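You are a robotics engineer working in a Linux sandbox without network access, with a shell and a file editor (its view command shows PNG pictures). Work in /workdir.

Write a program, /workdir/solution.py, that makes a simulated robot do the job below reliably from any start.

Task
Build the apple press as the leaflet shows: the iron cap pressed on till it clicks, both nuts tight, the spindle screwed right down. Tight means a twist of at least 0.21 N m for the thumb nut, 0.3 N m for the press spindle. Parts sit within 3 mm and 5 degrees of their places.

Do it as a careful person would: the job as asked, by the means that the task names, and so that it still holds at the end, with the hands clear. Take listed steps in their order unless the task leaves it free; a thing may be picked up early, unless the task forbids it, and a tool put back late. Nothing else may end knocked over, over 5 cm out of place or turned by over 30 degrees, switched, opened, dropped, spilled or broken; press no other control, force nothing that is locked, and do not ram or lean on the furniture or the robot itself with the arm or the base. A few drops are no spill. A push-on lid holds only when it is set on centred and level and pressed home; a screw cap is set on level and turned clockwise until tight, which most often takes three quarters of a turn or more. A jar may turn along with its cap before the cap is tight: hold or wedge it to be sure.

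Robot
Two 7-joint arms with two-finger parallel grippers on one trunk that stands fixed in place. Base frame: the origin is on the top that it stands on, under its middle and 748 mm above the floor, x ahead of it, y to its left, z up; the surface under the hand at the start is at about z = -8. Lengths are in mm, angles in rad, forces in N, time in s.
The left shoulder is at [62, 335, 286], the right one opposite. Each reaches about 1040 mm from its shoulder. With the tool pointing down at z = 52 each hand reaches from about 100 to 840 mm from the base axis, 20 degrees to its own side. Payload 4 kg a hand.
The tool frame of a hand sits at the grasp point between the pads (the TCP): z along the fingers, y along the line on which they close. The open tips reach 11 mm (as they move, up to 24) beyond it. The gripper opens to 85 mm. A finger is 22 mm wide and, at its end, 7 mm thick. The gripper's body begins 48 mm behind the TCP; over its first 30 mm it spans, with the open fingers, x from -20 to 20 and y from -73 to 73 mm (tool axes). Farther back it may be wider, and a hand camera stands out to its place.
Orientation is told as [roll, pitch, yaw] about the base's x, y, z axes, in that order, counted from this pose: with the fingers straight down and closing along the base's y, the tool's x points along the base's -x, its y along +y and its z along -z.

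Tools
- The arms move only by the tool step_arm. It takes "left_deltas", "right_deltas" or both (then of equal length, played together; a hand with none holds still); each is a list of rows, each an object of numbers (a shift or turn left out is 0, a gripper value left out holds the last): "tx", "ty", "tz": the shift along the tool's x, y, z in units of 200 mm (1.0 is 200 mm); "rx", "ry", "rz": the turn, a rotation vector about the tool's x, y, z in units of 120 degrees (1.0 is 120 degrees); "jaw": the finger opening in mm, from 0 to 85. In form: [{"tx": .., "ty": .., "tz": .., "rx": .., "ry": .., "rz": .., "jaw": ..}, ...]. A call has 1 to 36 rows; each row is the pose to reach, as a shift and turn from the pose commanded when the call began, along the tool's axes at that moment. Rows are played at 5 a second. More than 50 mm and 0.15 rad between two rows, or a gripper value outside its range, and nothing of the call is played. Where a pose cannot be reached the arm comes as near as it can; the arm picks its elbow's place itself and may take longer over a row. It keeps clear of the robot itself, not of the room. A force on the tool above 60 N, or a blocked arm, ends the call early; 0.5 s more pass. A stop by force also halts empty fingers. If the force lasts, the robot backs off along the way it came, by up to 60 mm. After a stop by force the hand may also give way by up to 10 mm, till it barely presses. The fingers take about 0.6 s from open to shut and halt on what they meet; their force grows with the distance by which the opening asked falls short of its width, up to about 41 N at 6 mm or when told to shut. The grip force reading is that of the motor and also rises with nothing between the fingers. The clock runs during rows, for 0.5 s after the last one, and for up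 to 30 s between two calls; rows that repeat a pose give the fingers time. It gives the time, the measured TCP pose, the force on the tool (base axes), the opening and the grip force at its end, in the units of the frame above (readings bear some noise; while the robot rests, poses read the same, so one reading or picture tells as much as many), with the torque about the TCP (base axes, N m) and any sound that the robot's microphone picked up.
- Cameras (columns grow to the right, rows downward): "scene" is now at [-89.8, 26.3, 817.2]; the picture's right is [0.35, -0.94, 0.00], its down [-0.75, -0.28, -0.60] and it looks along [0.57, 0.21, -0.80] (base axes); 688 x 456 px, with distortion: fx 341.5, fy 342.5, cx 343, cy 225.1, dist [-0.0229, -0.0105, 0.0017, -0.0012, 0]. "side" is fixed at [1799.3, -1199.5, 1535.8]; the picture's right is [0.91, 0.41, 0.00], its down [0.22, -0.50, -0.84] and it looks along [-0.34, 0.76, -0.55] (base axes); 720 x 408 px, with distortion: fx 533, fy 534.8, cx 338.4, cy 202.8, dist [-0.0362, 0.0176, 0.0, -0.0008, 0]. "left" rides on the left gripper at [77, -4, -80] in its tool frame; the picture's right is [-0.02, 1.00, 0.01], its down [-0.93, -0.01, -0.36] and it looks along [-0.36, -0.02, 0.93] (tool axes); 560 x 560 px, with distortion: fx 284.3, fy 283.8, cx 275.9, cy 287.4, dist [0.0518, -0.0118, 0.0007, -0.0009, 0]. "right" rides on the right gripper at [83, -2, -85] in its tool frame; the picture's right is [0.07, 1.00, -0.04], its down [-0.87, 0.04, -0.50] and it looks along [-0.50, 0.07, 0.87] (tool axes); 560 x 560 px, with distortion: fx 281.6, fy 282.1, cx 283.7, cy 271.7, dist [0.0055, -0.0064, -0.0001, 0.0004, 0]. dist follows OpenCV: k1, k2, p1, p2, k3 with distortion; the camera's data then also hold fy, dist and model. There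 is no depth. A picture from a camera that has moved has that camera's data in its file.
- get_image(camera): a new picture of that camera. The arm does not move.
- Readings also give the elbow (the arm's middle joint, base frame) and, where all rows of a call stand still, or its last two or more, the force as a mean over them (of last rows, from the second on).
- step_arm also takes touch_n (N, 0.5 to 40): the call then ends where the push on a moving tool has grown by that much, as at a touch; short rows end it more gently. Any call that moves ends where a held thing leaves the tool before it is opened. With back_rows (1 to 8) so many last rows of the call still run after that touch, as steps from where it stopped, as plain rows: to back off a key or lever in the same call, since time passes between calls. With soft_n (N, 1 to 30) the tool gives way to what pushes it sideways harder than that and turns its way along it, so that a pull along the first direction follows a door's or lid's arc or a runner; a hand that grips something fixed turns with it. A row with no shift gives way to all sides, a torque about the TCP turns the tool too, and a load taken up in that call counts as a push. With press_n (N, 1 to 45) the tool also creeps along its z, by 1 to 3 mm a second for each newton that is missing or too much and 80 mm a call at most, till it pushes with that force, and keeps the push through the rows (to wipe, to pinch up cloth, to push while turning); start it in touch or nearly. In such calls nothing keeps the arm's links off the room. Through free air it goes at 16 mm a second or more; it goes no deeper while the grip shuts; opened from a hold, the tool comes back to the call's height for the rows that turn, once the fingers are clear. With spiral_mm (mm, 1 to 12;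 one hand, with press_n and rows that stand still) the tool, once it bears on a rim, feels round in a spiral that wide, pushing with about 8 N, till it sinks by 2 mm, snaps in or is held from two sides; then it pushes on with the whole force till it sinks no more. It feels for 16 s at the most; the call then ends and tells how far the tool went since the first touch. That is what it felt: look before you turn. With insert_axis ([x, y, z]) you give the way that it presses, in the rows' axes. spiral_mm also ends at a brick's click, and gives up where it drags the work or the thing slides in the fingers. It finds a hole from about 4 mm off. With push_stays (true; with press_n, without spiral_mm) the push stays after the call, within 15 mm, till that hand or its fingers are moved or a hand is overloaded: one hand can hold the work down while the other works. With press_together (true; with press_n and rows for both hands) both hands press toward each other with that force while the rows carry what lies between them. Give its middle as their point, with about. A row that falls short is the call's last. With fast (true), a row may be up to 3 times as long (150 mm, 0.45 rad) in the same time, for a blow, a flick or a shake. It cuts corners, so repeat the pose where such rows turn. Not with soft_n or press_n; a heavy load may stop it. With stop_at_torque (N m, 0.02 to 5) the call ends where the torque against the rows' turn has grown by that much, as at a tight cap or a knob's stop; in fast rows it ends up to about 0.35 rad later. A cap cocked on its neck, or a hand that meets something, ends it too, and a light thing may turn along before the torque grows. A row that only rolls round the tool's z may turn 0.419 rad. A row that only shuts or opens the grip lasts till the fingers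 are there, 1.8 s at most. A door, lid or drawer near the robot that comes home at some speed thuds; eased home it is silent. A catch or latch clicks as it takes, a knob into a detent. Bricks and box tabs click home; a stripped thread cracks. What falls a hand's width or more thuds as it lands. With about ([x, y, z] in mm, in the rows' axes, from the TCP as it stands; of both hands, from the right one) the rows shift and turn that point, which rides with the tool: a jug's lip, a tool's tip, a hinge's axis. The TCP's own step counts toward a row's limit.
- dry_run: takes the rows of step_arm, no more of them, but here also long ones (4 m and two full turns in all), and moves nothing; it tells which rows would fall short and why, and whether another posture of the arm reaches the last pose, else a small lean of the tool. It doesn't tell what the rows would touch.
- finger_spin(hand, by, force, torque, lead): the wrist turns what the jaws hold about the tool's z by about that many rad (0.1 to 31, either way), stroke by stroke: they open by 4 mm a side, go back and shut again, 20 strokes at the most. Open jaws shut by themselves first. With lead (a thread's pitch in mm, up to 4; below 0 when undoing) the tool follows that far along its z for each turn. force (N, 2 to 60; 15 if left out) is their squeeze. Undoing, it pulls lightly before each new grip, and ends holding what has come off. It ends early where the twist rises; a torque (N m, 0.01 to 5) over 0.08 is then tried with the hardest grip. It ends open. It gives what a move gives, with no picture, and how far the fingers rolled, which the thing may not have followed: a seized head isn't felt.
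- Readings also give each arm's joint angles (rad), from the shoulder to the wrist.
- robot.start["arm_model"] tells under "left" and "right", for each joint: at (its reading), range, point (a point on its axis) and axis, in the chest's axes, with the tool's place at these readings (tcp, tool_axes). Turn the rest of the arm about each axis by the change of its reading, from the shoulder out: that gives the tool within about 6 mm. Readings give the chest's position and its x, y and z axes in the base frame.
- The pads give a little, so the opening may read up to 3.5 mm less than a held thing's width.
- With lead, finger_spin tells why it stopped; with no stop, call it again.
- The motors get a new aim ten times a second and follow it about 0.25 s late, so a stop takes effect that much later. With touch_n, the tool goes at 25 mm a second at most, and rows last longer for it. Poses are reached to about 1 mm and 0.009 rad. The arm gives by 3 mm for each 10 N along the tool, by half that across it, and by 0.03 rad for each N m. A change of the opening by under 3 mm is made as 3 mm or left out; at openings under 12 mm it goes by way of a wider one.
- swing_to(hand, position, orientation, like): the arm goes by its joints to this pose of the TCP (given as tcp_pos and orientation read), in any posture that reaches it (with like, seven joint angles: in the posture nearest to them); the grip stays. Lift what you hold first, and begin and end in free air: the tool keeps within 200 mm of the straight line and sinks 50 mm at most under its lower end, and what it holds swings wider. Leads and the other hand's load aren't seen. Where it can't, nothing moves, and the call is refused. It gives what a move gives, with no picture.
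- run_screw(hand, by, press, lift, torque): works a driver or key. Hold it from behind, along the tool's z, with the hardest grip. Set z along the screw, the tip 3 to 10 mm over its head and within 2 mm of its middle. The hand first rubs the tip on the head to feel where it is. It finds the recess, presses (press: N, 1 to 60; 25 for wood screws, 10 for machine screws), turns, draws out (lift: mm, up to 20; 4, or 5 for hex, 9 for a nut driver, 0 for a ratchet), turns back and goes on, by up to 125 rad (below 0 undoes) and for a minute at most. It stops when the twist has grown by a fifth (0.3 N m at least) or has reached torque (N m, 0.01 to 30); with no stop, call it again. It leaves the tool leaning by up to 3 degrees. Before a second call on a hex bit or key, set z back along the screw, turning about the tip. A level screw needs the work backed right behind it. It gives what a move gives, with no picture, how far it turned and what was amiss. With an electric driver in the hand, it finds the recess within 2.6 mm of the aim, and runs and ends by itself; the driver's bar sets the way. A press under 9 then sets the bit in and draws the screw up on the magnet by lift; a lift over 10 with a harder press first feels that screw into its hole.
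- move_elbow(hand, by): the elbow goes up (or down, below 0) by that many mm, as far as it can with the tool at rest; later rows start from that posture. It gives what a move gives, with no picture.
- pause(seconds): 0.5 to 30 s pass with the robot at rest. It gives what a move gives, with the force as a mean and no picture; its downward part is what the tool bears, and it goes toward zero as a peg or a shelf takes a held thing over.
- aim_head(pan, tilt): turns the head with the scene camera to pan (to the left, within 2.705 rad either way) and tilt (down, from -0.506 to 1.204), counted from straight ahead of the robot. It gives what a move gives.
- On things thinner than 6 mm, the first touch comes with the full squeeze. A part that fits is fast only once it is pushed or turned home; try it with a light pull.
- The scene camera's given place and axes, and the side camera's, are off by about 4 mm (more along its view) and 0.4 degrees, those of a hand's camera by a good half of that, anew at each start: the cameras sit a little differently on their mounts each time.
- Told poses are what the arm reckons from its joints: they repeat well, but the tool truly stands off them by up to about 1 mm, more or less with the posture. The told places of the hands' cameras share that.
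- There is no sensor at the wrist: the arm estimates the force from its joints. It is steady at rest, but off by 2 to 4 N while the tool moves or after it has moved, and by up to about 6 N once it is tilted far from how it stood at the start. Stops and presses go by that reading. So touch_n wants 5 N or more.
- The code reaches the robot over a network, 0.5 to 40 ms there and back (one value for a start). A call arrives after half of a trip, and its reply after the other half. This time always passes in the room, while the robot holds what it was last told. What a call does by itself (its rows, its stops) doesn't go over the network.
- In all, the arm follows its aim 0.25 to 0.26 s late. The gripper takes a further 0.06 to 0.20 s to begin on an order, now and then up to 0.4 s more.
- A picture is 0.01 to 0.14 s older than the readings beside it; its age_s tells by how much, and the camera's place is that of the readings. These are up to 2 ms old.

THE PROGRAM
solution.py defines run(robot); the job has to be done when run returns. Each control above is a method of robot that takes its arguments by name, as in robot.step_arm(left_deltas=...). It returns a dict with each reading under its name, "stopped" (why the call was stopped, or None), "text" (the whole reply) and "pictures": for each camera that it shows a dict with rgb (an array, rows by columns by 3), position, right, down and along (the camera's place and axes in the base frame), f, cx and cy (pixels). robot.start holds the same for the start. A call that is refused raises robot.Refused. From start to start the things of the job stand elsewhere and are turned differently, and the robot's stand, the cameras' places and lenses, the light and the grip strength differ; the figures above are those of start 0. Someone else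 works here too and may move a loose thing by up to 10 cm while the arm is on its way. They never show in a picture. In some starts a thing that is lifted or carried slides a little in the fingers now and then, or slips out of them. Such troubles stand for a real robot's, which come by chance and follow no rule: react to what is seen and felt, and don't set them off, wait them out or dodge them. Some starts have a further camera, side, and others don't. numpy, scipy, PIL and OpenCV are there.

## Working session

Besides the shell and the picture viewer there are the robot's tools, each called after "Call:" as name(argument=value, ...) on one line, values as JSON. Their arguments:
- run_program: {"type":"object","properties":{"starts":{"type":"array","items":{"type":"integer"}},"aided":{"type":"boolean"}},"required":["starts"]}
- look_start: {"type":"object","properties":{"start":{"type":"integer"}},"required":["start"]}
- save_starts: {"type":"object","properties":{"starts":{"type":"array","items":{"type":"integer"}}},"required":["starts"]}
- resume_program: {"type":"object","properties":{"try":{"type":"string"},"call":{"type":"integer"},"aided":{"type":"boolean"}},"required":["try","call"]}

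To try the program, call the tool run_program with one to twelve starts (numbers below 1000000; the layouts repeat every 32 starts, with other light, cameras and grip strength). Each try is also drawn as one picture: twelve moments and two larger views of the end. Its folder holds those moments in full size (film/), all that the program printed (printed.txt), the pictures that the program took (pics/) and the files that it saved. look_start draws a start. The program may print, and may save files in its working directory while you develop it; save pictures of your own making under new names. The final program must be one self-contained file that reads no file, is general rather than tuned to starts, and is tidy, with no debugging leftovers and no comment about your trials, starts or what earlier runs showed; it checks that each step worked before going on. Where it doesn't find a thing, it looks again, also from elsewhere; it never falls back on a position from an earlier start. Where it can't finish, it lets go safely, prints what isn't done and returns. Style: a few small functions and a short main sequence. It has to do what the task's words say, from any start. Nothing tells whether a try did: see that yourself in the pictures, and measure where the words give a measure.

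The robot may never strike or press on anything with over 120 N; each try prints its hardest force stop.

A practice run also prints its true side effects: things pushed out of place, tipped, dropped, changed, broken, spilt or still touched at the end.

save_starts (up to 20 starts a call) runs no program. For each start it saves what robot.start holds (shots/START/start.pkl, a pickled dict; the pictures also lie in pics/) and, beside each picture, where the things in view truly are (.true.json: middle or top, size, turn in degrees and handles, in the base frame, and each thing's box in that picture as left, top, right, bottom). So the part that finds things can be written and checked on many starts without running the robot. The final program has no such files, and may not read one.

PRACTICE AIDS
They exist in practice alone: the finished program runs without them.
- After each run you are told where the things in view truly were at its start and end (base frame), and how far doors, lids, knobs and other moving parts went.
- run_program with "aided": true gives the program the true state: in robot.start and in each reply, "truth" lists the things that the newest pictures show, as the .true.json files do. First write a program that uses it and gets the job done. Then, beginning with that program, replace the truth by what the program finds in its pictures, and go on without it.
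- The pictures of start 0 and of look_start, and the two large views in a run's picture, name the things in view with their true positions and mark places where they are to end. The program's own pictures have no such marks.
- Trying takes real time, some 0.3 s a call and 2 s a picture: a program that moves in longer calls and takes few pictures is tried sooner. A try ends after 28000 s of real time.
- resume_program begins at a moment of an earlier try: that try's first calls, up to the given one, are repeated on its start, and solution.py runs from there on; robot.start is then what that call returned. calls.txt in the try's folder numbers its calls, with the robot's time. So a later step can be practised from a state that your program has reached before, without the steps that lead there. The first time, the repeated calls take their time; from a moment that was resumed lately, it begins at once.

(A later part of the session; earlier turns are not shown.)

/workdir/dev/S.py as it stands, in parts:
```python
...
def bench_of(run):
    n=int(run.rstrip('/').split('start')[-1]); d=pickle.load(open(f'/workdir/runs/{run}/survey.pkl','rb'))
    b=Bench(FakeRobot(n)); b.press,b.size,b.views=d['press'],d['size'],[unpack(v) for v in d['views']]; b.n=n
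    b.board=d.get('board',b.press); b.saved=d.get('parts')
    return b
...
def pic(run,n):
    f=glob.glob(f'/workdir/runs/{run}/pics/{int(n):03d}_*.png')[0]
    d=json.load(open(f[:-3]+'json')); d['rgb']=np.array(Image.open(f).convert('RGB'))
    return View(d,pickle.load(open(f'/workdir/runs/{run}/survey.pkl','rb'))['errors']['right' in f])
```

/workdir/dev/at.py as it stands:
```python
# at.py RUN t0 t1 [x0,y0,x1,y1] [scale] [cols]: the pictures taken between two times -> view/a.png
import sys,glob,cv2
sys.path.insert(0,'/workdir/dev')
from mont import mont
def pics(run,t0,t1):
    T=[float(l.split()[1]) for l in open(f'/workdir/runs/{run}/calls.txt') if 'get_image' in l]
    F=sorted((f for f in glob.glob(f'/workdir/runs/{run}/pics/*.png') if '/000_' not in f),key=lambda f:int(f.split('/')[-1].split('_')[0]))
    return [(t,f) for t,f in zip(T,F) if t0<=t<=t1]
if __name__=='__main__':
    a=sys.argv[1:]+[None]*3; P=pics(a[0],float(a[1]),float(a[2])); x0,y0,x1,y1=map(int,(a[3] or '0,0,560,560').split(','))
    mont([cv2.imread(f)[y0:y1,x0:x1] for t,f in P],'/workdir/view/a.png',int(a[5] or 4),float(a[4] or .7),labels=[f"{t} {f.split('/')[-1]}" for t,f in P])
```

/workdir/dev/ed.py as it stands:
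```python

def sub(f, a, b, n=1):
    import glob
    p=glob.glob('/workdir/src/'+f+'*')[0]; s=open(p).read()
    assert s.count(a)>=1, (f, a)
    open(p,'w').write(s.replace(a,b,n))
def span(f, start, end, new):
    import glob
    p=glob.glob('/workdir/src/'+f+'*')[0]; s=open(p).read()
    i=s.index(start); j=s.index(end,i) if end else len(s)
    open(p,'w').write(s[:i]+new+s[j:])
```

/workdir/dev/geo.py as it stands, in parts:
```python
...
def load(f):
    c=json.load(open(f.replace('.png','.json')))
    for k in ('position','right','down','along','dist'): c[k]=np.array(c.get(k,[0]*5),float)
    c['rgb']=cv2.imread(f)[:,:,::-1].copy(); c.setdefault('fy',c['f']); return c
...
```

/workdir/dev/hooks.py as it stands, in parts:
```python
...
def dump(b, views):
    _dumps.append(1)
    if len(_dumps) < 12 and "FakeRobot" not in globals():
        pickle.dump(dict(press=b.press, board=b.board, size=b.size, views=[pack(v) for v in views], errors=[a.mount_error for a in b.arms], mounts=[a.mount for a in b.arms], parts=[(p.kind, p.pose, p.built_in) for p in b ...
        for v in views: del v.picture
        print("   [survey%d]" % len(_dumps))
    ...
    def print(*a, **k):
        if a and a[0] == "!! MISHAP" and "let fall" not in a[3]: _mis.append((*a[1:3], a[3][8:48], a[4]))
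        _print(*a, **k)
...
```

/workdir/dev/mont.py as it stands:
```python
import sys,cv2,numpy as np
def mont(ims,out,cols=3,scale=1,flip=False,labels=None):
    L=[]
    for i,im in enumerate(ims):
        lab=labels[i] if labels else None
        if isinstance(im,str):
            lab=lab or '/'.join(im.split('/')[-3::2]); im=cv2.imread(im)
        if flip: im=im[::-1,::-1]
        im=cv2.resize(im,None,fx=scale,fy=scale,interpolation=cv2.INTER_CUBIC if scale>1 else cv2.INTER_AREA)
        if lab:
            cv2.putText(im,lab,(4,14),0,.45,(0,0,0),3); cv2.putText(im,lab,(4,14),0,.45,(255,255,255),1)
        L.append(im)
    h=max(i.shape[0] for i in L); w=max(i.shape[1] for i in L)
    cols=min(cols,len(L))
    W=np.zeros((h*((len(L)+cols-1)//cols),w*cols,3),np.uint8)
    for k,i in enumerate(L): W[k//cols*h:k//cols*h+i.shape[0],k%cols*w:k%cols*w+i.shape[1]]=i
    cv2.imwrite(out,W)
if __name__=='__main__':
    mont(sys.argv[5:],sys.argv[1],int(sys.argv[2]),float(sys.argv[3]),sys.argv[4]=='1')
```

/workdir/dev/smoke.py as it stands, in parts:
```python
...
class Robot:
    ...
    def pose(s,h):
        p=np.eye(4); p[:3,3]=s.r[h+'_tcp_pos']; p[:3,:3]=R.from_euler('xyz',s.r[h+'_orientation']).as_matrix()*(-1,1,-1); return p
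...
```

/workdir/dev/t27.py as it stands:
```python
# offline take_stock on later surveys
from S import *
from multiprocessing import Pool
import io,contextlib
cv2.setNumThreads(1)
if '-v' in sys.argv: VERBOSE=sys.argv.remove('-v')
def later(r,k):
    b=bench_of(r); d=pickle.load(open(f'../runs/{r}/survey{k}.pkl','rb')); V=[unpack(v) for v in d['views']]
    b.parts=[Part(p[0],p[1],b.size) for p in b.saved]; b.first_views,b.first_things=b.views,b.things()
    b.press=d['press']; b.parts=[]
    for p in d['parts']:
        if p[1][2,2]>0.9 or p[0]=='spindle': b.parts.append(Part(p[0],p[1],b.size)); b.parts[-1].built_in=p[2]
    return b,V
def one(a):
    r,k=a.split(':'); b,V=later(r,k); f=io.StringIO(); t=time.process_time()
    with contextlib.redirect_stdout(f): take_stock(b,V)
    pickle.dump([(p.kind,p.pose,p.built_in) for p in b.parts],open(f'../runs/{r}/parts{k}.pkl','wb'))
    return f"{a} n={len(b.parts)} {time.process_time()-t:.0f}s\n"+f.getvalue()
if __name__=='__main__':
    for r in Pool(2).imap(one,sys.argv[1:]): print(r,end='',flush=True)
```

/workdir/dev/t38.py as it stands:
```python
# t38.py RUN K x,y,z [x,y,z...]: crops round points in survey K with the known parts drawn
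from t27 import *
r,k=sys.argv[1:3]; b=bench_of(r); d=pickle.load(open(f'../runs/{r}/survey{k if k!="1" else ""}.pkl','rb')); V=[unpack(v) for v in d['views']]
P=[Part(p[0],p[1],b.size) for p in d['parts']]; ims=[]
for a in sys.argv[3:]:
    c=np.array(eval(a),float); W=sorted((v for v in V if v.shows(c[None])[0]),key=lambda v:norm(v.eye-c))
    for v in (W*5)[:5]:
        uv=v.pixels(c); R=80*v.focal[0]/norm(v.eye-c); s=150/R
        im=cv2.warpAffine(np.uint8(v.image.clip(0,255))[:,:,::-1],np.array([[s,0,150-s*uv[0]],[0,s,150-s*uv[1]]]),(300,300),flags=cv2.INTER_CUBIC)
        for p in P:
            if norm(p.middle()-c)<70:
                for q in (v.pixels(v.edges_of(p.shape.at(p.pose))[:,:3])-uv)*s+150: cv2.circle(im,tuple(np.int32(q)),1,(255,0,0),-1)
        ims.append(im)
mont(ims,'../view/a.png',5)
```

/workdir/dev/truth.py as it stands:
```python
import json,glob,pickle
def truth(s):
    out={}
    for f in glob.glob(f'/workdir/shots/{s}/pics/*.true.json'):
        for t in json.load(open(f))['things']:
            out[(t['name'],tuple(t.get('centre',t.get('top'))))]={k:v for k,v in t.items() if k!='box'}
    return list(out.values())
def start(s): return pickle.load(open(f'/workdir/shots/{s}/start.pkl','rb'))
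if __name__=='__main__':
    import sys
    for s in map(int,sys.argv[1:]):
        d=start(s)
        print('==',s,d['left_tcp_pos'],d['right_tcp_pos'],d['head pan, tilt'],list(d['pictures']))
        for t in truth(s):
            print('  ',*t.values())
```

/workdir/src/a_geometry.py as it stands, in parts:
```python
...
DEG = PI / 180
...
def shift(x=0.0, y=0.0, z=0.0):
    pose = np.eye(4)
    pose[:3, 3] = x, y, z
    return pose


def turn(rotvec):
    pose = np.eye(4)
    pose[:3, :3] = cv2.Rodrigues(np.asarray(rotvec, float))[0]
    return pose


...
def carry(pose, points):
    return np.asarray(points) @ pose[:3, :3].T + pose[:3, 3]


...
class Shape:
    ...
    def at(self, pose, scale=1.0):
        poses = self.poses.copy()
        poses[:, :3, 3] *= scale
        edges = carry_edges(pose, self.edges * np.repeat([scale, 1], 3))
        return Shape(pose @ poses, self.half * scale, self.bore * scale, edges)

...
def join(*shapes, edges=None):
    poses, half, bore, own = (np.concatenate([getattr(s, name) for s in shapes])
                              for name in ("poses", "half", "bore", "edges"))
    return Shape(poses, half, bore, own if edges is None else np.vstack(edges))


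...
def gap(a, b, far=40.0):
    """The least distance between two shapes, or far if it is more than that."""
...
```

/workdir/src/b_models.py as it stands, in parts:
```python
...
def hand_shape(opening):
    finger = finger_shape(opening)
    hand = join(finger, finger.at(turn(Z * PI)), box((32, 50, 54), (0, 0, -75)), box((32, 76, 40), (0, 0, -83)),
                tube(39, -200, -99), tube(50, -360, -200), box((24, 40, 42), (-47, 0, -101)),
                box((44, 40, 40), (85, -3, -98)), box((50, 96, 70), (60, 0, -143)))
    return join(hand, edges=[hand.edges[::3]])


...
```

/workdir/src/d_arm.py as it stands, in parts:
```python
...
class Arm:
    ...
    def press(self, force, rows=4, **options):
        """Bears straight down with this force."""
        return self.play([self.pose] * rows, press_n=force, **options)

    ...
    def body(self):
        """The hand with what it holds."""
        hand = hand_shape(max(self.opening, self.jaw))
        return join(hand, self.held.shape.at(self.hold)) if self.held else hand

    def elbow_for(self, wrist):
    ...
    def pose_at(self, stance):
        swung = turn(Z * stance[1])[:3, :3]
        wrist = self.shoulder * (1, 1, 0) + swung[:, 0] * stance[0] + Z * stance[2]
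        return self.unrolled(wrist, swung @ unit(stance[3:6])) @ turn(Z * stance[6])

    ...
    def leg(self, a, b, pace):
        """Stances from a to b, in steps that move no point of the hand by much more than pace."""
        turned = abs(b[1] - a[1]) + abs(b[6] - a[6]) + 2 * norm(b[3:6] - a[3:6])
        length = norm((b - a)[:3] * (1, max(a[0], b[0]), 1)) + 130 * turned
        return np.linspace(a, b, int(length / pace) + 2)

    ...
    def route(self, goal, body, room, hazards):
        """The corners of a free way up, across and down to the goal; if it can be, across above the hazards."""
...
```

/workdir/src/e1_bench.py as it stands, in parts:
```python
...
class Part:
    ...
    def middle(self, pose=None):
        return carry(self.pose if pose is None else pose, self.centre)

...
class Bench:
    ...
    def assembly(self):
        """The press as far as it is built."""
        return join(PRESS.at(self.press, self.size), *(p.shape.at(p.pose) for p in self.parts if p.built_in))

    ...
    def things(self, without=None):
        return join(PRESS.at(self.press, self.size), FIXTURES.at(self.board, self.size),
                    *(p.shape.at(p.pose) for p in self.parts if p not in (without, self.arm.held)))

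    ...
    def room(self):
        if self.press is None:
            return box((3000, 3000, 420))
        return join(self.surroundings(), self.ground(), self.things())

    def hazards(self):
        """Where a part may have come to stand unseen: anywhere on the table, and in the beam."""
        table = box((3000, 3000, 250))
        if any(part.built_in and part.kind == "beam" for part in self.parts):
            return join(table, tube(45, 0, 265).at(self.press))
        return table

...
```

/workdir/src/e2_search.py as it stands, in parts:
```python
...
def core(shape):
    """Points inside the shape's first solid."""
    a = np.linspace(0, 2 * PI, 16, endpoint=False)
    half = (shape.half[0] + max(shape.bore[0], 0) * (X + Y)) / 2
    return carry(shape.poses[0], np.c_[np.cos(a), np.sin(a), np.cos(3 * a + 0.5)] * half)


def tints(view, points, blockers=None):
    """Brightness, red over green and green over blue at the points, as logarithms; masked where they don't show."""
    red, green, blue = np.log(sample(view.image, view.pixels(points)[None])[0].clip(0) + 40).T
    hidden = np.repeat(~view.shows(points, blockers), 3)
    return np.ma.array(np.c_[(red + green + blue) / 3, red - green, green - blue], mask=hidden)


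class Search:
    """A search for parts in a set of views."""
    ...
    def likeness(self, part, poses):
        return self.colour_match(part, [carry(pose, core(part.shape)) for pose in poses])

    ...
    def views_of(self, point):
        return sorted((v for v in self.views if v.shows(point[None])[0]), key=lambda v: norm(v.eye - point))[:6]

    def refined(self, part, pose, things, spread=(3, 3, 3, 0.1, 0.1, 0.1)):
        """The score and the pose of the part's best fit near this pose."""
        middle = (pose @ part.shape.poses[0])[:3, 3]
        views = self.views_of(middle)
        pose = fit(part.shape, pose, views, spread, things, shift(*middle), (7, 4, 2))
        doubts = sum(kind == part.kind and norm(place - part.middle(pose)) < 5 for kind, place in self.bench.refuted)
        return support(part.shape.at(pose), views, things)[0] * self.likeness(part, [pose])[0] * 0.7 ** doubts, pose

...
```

View /workdir/view/a.png

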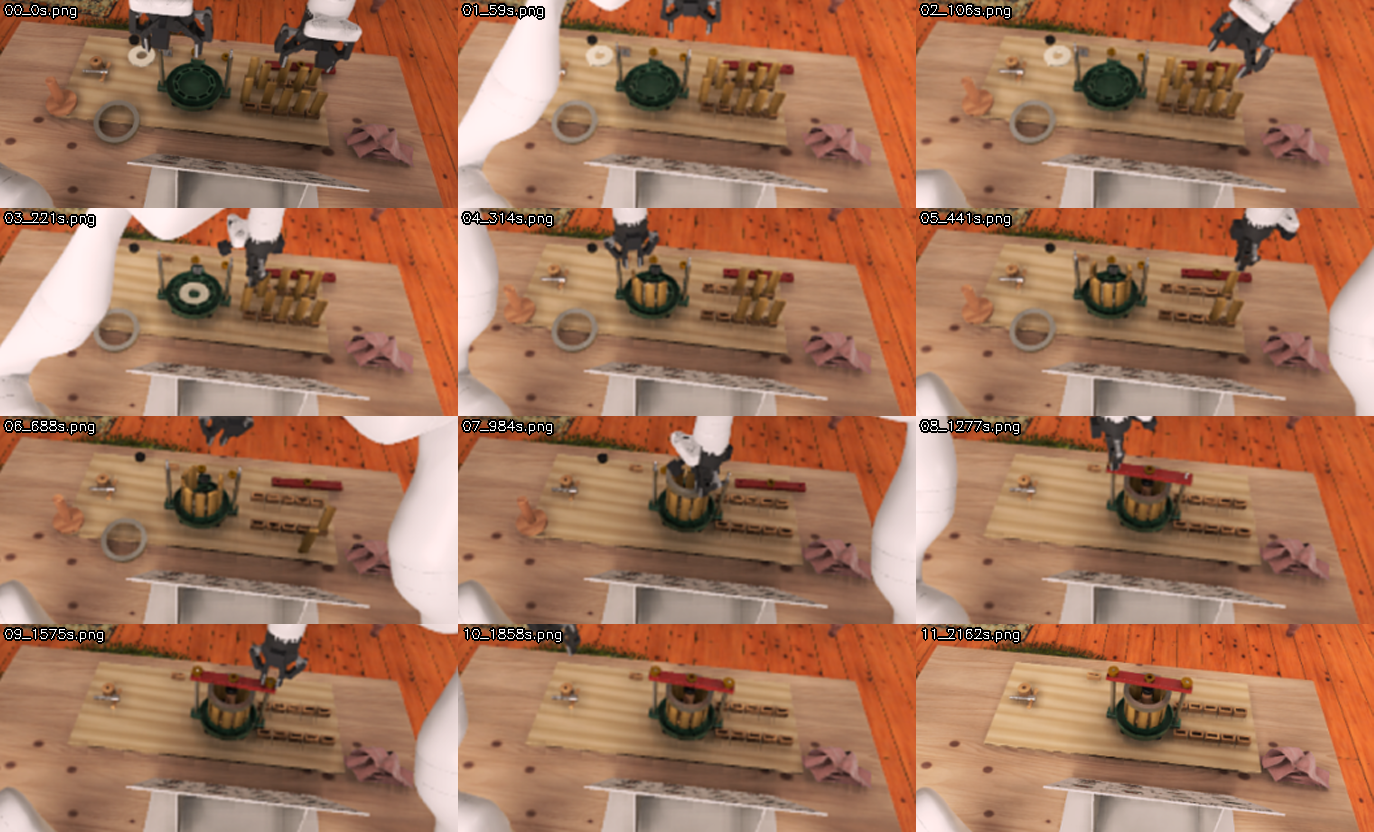

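```bash
cd /workdir/runs && awk '$2>452 && $2<520' 028_start70/calls.txt | cut -c1-220; echo; awk '$2>815 && $2<880' 028_start70/calls.txt | cut -c1-220; cd ../dev; python3 at.py 028_start70 455 535 0,0,560,560 0.62 4
```

```text
203 454.7 s step_arm
204 456.2 s step_arm
205 456.2 s get_image
206 457.3 s step_arm
207 458.1 s step_arm
208 458.8 s step_arm
209 461.1 s step_arm
210 462.6 s step_arm
211 463.9 s step_arm
212 463.9 s get_image
213 495.9 s step_arm
214 498.0 s step_arm
215 500.7 s step_arm
216 500.7 s get_image
217 501.9 s step_arm
218 503.2 s step_arm
219 504.9 s step_arm
220 506.8 s step_arm
221 511.3 s step_arm
222 511.4 s get_image
223 512.6 s step_arm
224 513.3 s step_arm
225 514.0 s step_arm
226 515.3 s step_arm

352 834.9 s step_arm
353 837.0 s step_arm
354 839.5 s step_arm
355 839.5 s get_image
356 840.5 s step_arm
357 841.8 s step_arm
358 845.2 s step_arm
359 846.9 s step_arm
360 846.9 s get_image
361 849.3 s step_arm
362 851.3 s step_arm
363 851.3 s get_image
364 853.2 s step_arm
365 854.1 s step_arm
366 854.8 s step_arm
367 854.8 s get_image
368 858.1 s step_arm
369 860.3 s step_arm
370 861.0 s step_arm
371 861.0 s get_image
372 862.9 s step_arm
373 863.6 s step_arm
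374 863.6 s get_image
375 870.4 s step_arm
376 871.1 s step_arm
377 871.1 s get_image
378 872.8 s step_arm
379 874.1 s step_arm
380 874.8 s step_arm
381 874.8 s get_image
382 876.3 s step_arm
383 877.2 s step_arm
384 877.9 s step_arm
385 877.9 s get_image
```

View /workdir/view/a.png

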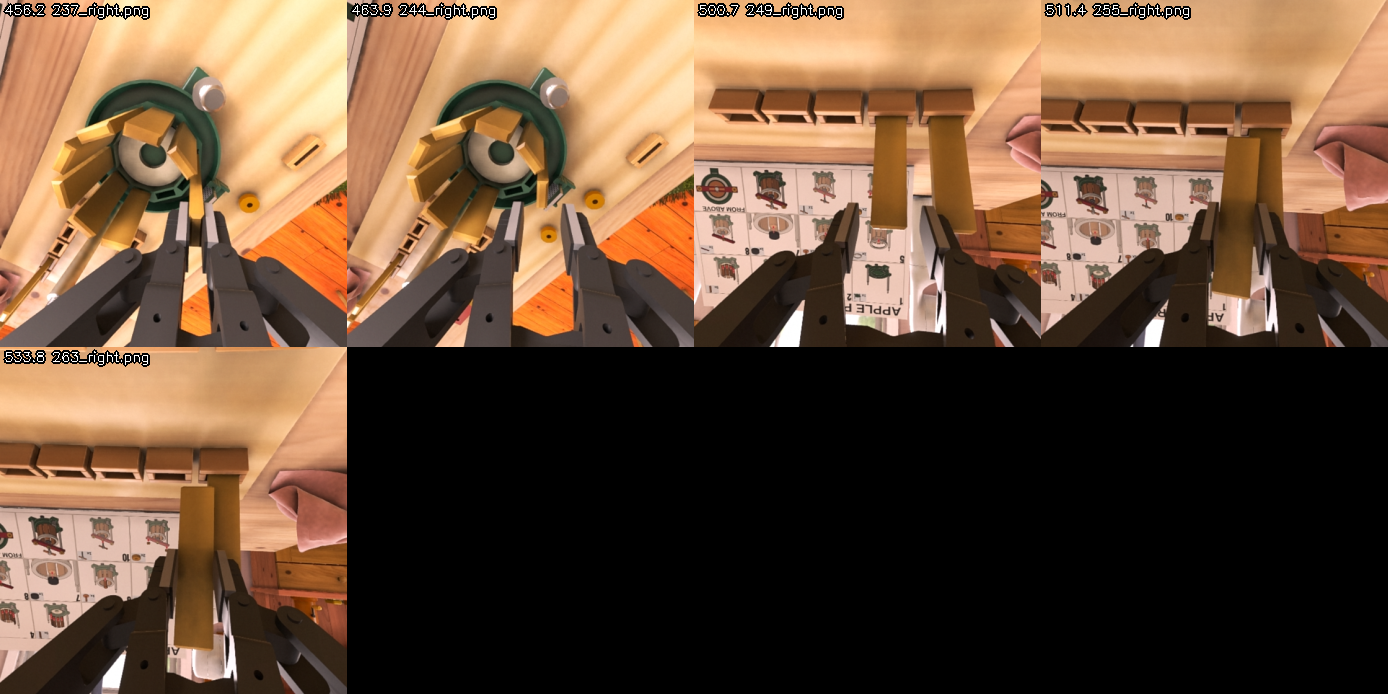

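```bash
cd /workdir/dev; python3 at.py 028_start70 722 900 0,0,560,560 0.41 6
```

```text
(no output)
```

View /workdir/view/a.png

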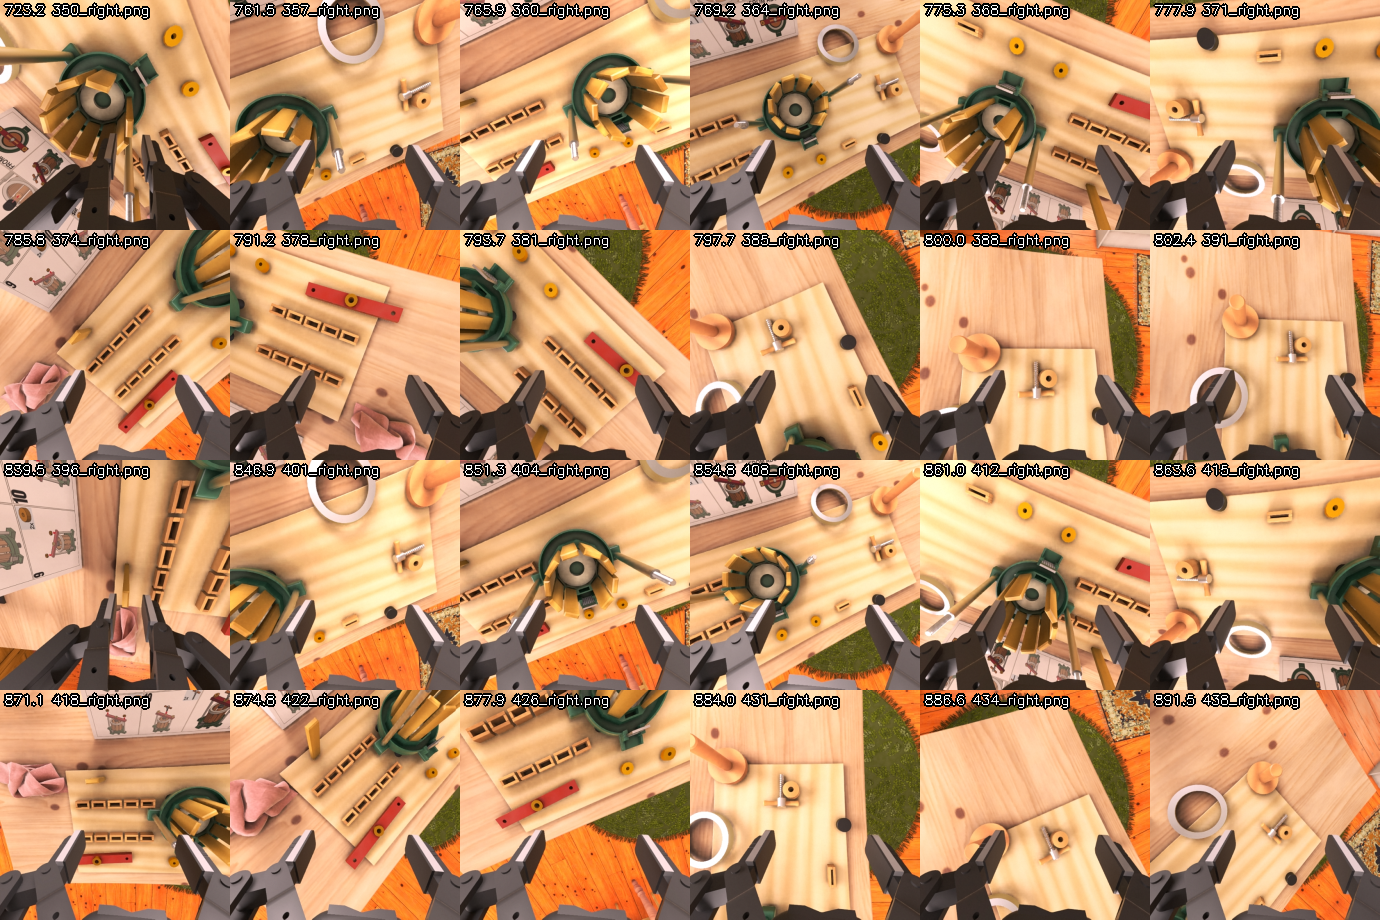

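```bash
cd /workdir/dev; python3 - <<'E'
from t27 import *
b,V=later('028_start70',3); a=b.arms[1]; b.arm=a
d=pickle.load(open('../runs/028_start70/survey3.pkl','rb')); a.mount=d['mounts'][1]
a.pose=pic('028_start70',391).pose@inv(d['errors'][1])@inv(a.mount); goal=pic('028_start70',396).pose@inv(d['errors'][1])@inv(a.mount)
a.opening,a.jaw=85,25.6
C=a.route(goal,a.body(),b.room(),b.hazards())
for s in np.vstack([a.leg(p,q,8) for p,q in zip(C,C[1:])]):
    p=a.pose_at(s); g=[gap(hand_shape(o).at(p),b.assembly()) for o in (85,25.6)]
    if min(g)<25: print(p[:3,3].round(),np.round(g,1))
E
```

```text
[505. 200. 203.] [39.8 20.3]
[507. 194. 203.] [36.7 15.9]
[508. 187. 202.] [34.2 13.1]
[509. 181. 202.] [32.4 10.5]
[510. 175. 201.] [31.6  5.4]
[511. 168. 200.] [31.6  2.2]
[512. 162. 200.] [32.4  2.7]
[513. 156. 199.] [33.2  3.5]
[514. 150. 199.] [33.9  4.2]
[515. 143. 198.] [34.4  4.8]
[515. 137. 198.] [35.6  5.2]
[516. 131. 197.] [35.5  6.3]
[516. 125. 197.] [31.7  9.8]
[517. 118. 196.] [28.9 14.9]
[517. 112. 196.] [27.3 20.4]
[518. 106. 195.] [26.1 22.1]
[518. 100. 195.] [25.4 23.6]
[518.  81. 194.] [24.8 27.9]
[518.  75. 193.] [24.5 30.3]
[518.  69. 193.] [24.2 33.5]
[518.  63. 192.] [23.9 35. ]
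[518.  57. 192.] [24.3 34.5]
[517.  51. 192.] [23.6 32.1]
[517.  45. 191.] [23.3 27.2]
[517.  39. 191.] [23.3 22.8]
[516.  33. 191.] [23.7 19.1]
[516.  27. 190.] [24.6 16.8]
[515.  21. 190.] [26.  16.4]
[514.  15. 190.] [27.4 16.8]
[514.   9. 189.] [28.7 12.5]
[513.   3. 189.] [30.1  7.4]
[512.  -3. 189.] [30.6  4.2]
[511.  -9. 189.] [27.9  3. ]
[510. -15. 189.] [25.9 -1.6]
[509. -21. 188.] [24.6 -2.9]
[508. -26. 188.] [23.2 -3. ]
[507. -32. 188.] [21.7 -4.2]
[505. -38. 188.] [20.2 -5.7]
[504. -44. 188.] [19.1 -3.9]
[503. -49. 188.] [19.2 -1.4]
[501. -55. 187.] [20.6  4.2]
[500. -60. 187.] [23.1 10. ]
[498. -66. 187.] [25.7 15.8]
[497. -72. 187.] [28.7 21.5]
```

```bash
cd /workdir/dev; python3 - <<'E'
from ed import *
sub('d_','''        """The hand with what it holds."""
        hand = hand_shape(max(self.opening, self.jaw))
        return join(hand, self.held.shape.at(self.hold)) if self.held else hand
''','''        """The hand with what it holds, or else with its fingers all along their way to the opening asked."""
        if self.held:
            return join(hand_shape(self.opening), self.held.shape.at(self.hold))
        openings = np.linspace(self.jaw, self.opening, int(abs(self.jaw - self.opening) / 20 + 1.9))
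        return join(*map(hand_shape, openings))
''')
E
cd ../runs; sed -n 3,24p 028_start67/printed.txt | cut -c1-150;  grep -B4 -A7 "MISHAP" 028_start67/printed.txt | cut -c1-170;  grep -B3 -A5 "MISHAP" 028_start59/printed.txt | cut -c1-170; grep -B12 -A7 "MISHAP" 028_start60/printed.txt | cut -c1-170
```

```text
       press [433.02 186.44   5.12   0.     0.     3.58] 0.964 [-1.39 -0.08  1.93  0.19  0.09  0.24] [ 0.2  -2.34 -0.96 -0.09  0.13  0.05] (0.82, 5212
       found hoop 0.76 0.8 [348. 431.  17.] [0. 0. 1.]
       found beam 0.66 0.8 [ 584. -140.   16.] [-0.  0.  1.]
       found ring 0.79 0.8 [574. 400.   9.] [0. 0. 1.]
       found plunger 0.52 0.67 [311. 602.  26.] [ 0.   -0.15  0.99]
       found stave 0.38 0.8 [411. -69.  61.] [0. 0. 1.]
       found stave 0.32 0.8 [530. -53.  61.] [-0. -0.  1.]
       found stave 0.31 0.8 [393. -99.  61.] [-0. -0.  1.]
       found stave 0.28 0.8 [405.  20.  61.] [-0.  0.  1.]
       found cap 0.69 0.8 [585. 520.  12.] [0. 0. 1.]
       found nut 0.64 0.8 [567. 219.  11.] [0. 0. 1.]
       found nut 0.53 0.8 [572. 135.  11.] [-0. -0.  1.]
       found spindle 0.36 0.77 [504. 564.  16.] [-0.06  1.    0.08]
       found sieve 0.54 0.8 [580. 307.  26.] [0. 0. 1.]
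       found stave 0.37 0.8 [ 320. -119.   18.] [-0.99 -0.15  0.06]
       found stave 0.33 0.8 [297. 208.   3.] [-0.99 -0.15  0.01]
       found stave 0.3 0.8 [521. -53.  61.] [ 0. -0.  1.]
       found stave 0.29 0.8 [393.  11.  58.] [ 0.04 -0.05  1.  ]
       found stave 0.27 0.8 [289. 207.  -2.] [-0.  1.  0.]
       found stave 0.26 0.8 [400. -91.  61.] [ 0. -0.  1.]
   [survey1]
== sieve left 0 0 0.0 True
       host [-0.07  0.19  0.17  0.    0.    0.04] (0.86, 427)
       down [-0.61 -0.04 -0.29  0.02  0.09  0.29] [-0.8 -0.6  4.7]
       seated [ 0.14  1.27 -0.51 -0.03 -0.07 -0.02] 0.89
       studied [ 314. -123.   16.] [-0.94  0.34  0.  ] 0.2
!! MISHAP 2 1 Failed('the stave is not where it seemed to be') 240.4 []
       in seat? [ 0.23 -0.2  -0.17 -0.1   0.8  -2.02] 0.13
       gone stave 0.14 [ 312.06 -123.66   13.35]
       gone stave 0.29 [296.98 207.93   2.68]
       gone stave 0.27 [520.76 -53.44  60.53]
       gone stave 0.15 [396.51  11.83  59.71]
       gone stave 0.24 [287.71 207.1   -2.04]
       gone stave 0.2 [400.86 -96.48  60.82]
--
== stave left 45 45 7.6 True
       pregrasp [ 0.77 -2.42 -0.02 -0.01 -0.03 -0.76] (0.44, 71)
 442.8 at [ 0.01  0.24  0.18 -0.16 -0.19  0.14] f [-0.7 -1.9  1. ] t [ 0.63  0.19 -0.06] o 42.4 0.1 []
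 444.0 shut 24.9 [-0.49  0.04  0.08  0.33  0.08  0.11] f [-1.  -1.9  0.2] t [ 0.51 -0.02  0.19] o 0.0 32.6 []
!! MISHAP 4 1 Failed('the fingers missed the stave') 444.0 []
       in seat? [ 0.27  0.74  0.09 -0.04 -0.61 -1.34] 0.14
       gone stave 0.23 [292.14 209.11  14.45]
       gone stave 0.24 [520.85 -53.39  60.54]
       found stave 0.4 0.59 [385. -24.  61.] [-0.  0.  1.]
       found stave 0.36 0.57 [506.  26.  61.] [-0.  0.  1.]
   [survey3]
== stave left 0 0 0.0 True
       seated [ 0.43 -0.74  0.79 -0.03  0.21  0.11] 0.75
== nut left 0 0 0.0 True
       pregrasp [ 1.23  0.93 -0.01 -0.01  0.01  0.  ] (0.09, 89)
!! MISHAP 16 1 Failed('the nut is no longer where it was') 639.6 []
       in seat? [ 0.71  0.39  8.24 -0.38 -0.22  0.03] 0.16
       gone nut 0.03 [616.4  164.25  10.87]
       found nut 0.67 0.77 [602. 112.  11.] [ 0. -0.  1.]
   [survey2]
== nut left 0 0 0.0 True
       seated [ 0.14 -0.24 -0.05  0.29 -0.14  0.08] 0.71
== nut left 0 0 0.0 True
       pregrasp [ 0.49 -1.41 -0.04 -0.03  0.01  0.  ] (0.6, 89)
 608.7 at [-0.19  0.3   0.56 -0.43  0.    0.02] f [ 1.5 -0.1  1.7] t [ 0.08  0.3  -0.01] o 46.5 0.0 []
 610.3 shut 28.7 [ 0.01  0.2   0.86 -0.43  0.    0.02] f [ 1.4 -0.2  1.9] t [0.07 0.29 0.  ] o 28.8 26.7 []
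       hold [ 0.82 -0.48  0.6  -0.01 -0.34 -0.01] 0.63
       host [-0.46 -0.51 -0.06  0.    0.    0.06] (0.62, 539)
       down [-1.04 -0.15 -0.42 -0.17 -0.11  0.21] [2.6 1.6 5.3]
       host [-0.28  0.19 -0.31  0.    0.    0.01] (0.59, 529)
       idle 0.0 left
       host [ 1.13 -0.39 -0.02  0.    0.    0.07] (0.55, 592)
       stands [   0.07   -0.07    6.58   -0.01    0.06 -179.85] [-0.07  0.07 -1.1  -0.04 -0.   -0.  ] 0.19
!! MISHAP 16 1 Failed('the nut has not taken the thread') 647.6 []
       in seat? [-0.06 -1.1   8.23  0.35  1.11 -0.01] 0.67
       gone spindle 0.32 [550.65 563.86  15.42]
       found spindle 0.32 0.73 [551. 564.  15.] [-0.06  1.    0.08]
   [survey2]
       host [-1.09  0.67 -0.26  0.    0.    0.02] (0.59, 422)
       idle 0.05 left
       host [ 0.19  0.42 -0.69  0.    0.    0.16] (0.54, 542)
       stands [ 0.22 -0.05  7.09  0.03  0.05 -0.1 ] [ 0.22 -0.05 -1.61  0.03  0.05 -0.  ] 0.25
!! MISHAP 16 2 Failed('the nut has not taken the thread') 777.8 []
       in seat? [ 0.14 -0.8   7.96  0.63  1.02 -0.  ] 0.58
       gone spindle 0.32 [550.19 563.88  15.36]
       found spindle 0.33 0.73 [550. 564.  15.] [-0.06  1.    0.08]
   [survey3]
       host [-1.49  0.85 -0.44  0.    0.    0.02] (0.6, 414)
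       idle 0.01 left
       host [ 0.    0.37 -0.87  0.    0.    0.11] (0.56, 604)
       stands [ 0.19 -0.06  6.81  0.03  0.04 -0.06] [ 0.19 -0.06 -1.81  0.03  0.04 -0.  ] 0.23
!! MISHAP 16 3 Failed('the nut has not taken the thread') 905.0 []
       in seat? [ 0.51 -1.07  6.99  0.42  1.01  0.02] 0.64
   [survey4]
       host [-1.1   0.32 -0.43  0.    0.   -0.02] (0.59, 414)
       idle 0.01 left
       host [ 0.07 -0.04 -0.37  0.    0.    0.01] (0.55, 701)
       stands [ 0.18 -0.03  6.69  0.02  0.03  0.02] [ 0.18 -0.03 -0.7   0.02  0.03 -0.  ] 0.26
1024.5 hold 3 [-0.12  0.28  0.62 -0.12 -0.2   0.15] f [ 1.3 -0.2  1.7] t [ 0.09  0.28 -0.03] o 28.8 27.1 []
```

```bash
cd /workdir/dev; cat > t42.py <<'E'
# true staves: support, likeness, tints
from S import *
for r in sys.argv[1:]:
    b=bench_of(r); s=Search(b,b.views); T=[q for q in truth(b.n%32) if q['name']=='oak stave']
    P=[Part('stave',shift(*q['centre'][:2],b.press[2,3])@turn(Z*q['yaw']*DEG),b.size) for q in T]; things=b.things(); o=[]
    for p in P:
        sc,p.pose=s.refined(p,p.pose,things,(3,3,.2,0,0,.1)); o.append([sc,s.likeness(p,[p.pose])[0],len(s.views_of(p.middle()))])
    b.parts=P
    for p,x in zip(P,o): x+=[s.refined(p,p.pose,b.things(p),(3,3,.2,0,0,.1))[0]]
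    t=np.ma.median(np.ma.vstack([tints(v,carry(p.pose,core(p.shape)),b.things(p)) for v in b.views for p in P]),0)
    o=np.array(o); print(r,t.round(2),'score',o[:,0].min().round(2),np.median(o[:,0]).round(2),'like',o[:,1].min().round(2),np.median(o[:,1]).round(2),'views',o[:,2].min(),'joint',o[:,3].min().round(2),np.median(o[:,3]).round(2),flush=True)
E
python3 t42.py $(cd ../runs; ls -d 028* 026_start102 027_start109); python3 t38.py 028_start67 1 510,-30,70 400,-90,70; cp ../view/a.png ../view/b.png;  python3 t38.py 028_start70 1 485,-240,70; python3 -c "
import cv2,numpy as np
cv2.imwrite('../view/a.png',np.vstack([cv2.imread('../view/b.png'),cv2.imread('../view/a.png')]))"
```

```text
026_start102 [4.860000133514404 0.18000000715255737 0.49000000953674316] score 0.32 0.39 like 0.62 0.79 views 4.0 joint 0.35 0.4
027_start109 [5.010000228881836 0.3400000035762787 0.5199999809265137] score 0.36 0.45 like 0.68 0.79 views 2.0 joint 0.38 0.46
028_start58 [4.860000133514404 0.3199999928474426 0.5799999833106995] score 0.41 0.46 like 0.65 0.73 views 5.0 joint 0.41 0.48
028_start59 [5.039999961853027 0.36000001430511475 0.28999999165534973] score 0.53 0.6 like 0.88 0.93 views 4.0 joint 0.54 0.62
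028_start60 [4.829999923706055 0.3499999940395355 0.30000001192092896] score 0.53 0.62 like 0.92 0.98 views 5.0 joint 0.55 0.65
028_start61 [4.800000190734863 0.33000001311302185 0.4399999976158142] score 0.49 0.62 like 0.88 0.95 views 5.0 joint 0.56 0.64
028_start62 [4.889999866485596 0.36000001430511475 0.3199999928474426] score 0.55 0.59 like 0.92 0.93 views 5.0 joint 0.56 0.61
028_start63 [4.900000095367432 0.4000000059604645 0.4300000071525574] score 0.46 0.51 like 0.78 0.86 views 3.0 joint 0.46 0.55
028_start64 [4.800000190734863 0.3199999928474426 0.49000000953674316] score 0.5 0.56 like 0.87 0.93 views 4.0 joint 0.52 0.58
028_start67 [4.820000171661377 0.3499999940395355 0.7200000286102295] score 0.18 0.26 like 0.29 0.42 views 6.0 joint 0.18 0.27
028_start68 [4.940000057220459 0.33000001311302185 0.44999998807907104] score 0.41 0.53 like 0.7 0.84 views 4.0 joint 0.46 0.55
028_start69 [4.710000038146973 0.20999999344348907 0.49000000953674316] score 0.53 0.59 like 0.87 0.93 views 6.0 joint 0.55 0.61
028_start70 [4.869999885559082 0.3400000035762787 0.5600000023841858] score 0.36 0.39 like 0.61 0.68 views 5.0 joint 0.36 0.41
028_start71 [4.71999979019165 0.2800000011920929 0.4399999976158142] score 0.58 0.6 like 0.85 0.94 views 3.0 joint 0.59 0.62
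```

View /workdir/view/a.png

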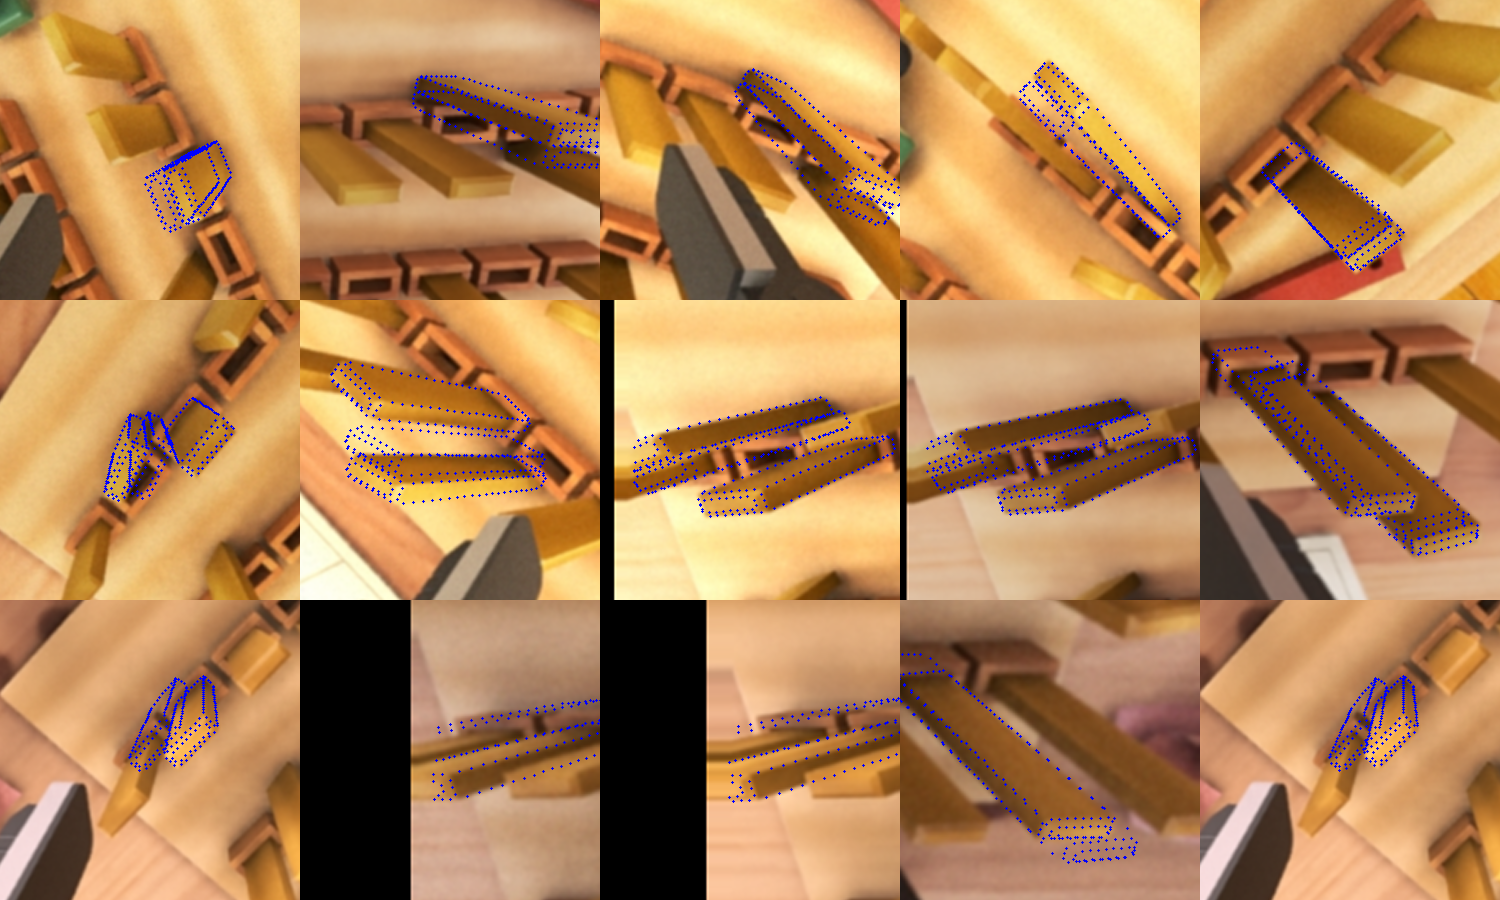

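```bash
cd /workdir/dev; cat > t43.py <<'E'
from S import *
from multiprocessing import Pool
cv2.setNumThreads(1)
def one(r):
    try: b=bench_of(r)
    except Exception as e: return r,None
    if not b.saved or len(b.views)<14: return r,None
    s=Search(b,b.views); T=[q for q in truth(b.n%32) if q['name']=='oak stave']
    b.parts=[Part('stave',shift(*q['centre'][:2],b.press[2,3])@turn(Z*q['yaw']*DEG),b.size) for q in T]+[Part(p[0],p[1],b.size) for p in b.saved if p[0]!='stave']
    out={'board':[np.array(s.board)]}
    for p in b.parts:
        seen=np.ma.array([tints(v,carry(p.pose,core(p.shape)),b.things(p)) for v in b.views])
        out.setdefault(p.kind,[]).append(np.ma.median(seen,1).filled(np.nan))
    return r,out
R=[r.split('/')[2] for r in sorted(glob.glob('../runs/0[12]*/survey.pkl'))]
R=list({r.split('start')[1]:r for r in R}.values())
D={r:o for r,o in Pool(2).imap(one,R) if o}; pickle.dump(D,open('tints.pkl','wb')); print(len(D))
E
time python3 t43.py; python3 - <<'E'
import pickle,numpy as np,warnings
warnings.simplefilter('ignore')
np.set_printoptions(suppress=True,precision=2,linewidth=170)
D=pickle.load(open('tints.pkl','rb'))
B=np.array([d['board'][0] for d in D.values()]); print('board',B.mean(0),B.std(0))
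for k in 'hoop beam ring plunger stave cap nut spindle sieve'.split():
    A=np.array([np.nanmedian(np.vstack(d[k]),0) for d in D.values() if k in d]); b=np.array([d['board'][0] for d in D.values() if k in d])
    R=A-b; within=np.nanmedian([np.nanstd(x,0) for d in D.values() if k in d for x in d[k]],0)
    print(f'{k:8}',len(R),'rel',R.mean(0),'sd',R.std(0),'min',R.min(0),'max',R.max(0),'| abs sd',A.std(0),'half',(A-.5*b).std(0),'within',within)
E
```

```text
57
board [5.24 0.12 0.27] [0.08 0.04 0.05]
hoop     57 rel [ 0.02 -0.04 -0.15] sd [0.09 0.03 0.05] min [-0.2  -0.13 -0.26] max [ 0.23  0.04 -0.02] | abs sd [0.11 0.04 0.05] half [0.09 0.03 0.04] within [0.12 0.05 0.08]
beam     57 rel [-0.36  0.54 -0.18] sd [0.09 0.09 0.13] min [-0.59  0.33 -0.45] max [-0.17  0.83  0.06] | abs sd [0.1  0.09 0.13] half [0.09 0.09 0.13] within [0.07 0.06 0.05]
ring     57 rel [ 0.36 -0.12 -0.23] sd [0.07 0.03 0.04] min [ 0.18 -0.2  -0.32] max [ 0.52 -0.04 -0.12] | abs sd [0.07 0.03 0.04] half [0.06 0.03 0.03] within [0.04 0.01 0.02]
plunger  57 rel [-0.04  0.13  0.16] sd [0.1  0.06 0.09] min [-0.25  0.01 -0.04] max [0.24 0.28 0.41] | abs sd [0.11 0.07 0.1 ] half [0.1  0.06 0.1 ] within [0.07 0.03 0.04]
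stave    57 rel [-0.42  0.21  0.14] sd [0.07 0.05 0.1 ] min [-0.56  0.09 -0.06] max [-0.24  0.3   0.42] | abs sd [0.09 0.05 0.1 ] half [0.07 0.05 0.1 ] within [0.14 0.03 0.03]
cap      57 rel [-0.76 -0.06 -0.23] sd [0.07 0.03 0.04] min [-0.88 -0.14 -0.32] max [-0.55  0.04 -0.14] | abs sd [0.09 0.03 0.03] half [0.07 0.03 0.03] within [0.05 0.02 0.01]
nut      57 rel [-0.33  0.16  0.55] sd [0.11 0.06 0.15] min [-0.56  0.01  0.31] max [-0.02  0.28  1.02] | abs sd [0.14 0.06 0.15] half [0.12 0.06 0.15] within [0.08 0.03 0.05]
spindle  56 rel [ 0.06 -0.05 -0.17] sd [0.11 0.03 0.06] min [-0.2  -0.13 -0.27] max [ 0.4   0.05 -0.  ] | abs sd [0.13 0.04 0.06] half [0.11 0.03 0.05] within [0.08 0.03 0.04]
sieve    57 rel [ 0.02 -0.06 -0.19] sd [0.11 0.03 0.04] min [-0.28 -0.12 -0.27] max [ 0.25  0.01 -0.  ] | abs sd [0.12 0.04 0.05] half [0.11 0.03 0.04] within [0.1  0.04 0.06]
real	0m15.954s
user	0m28.069s
sys	0m2.088s
```

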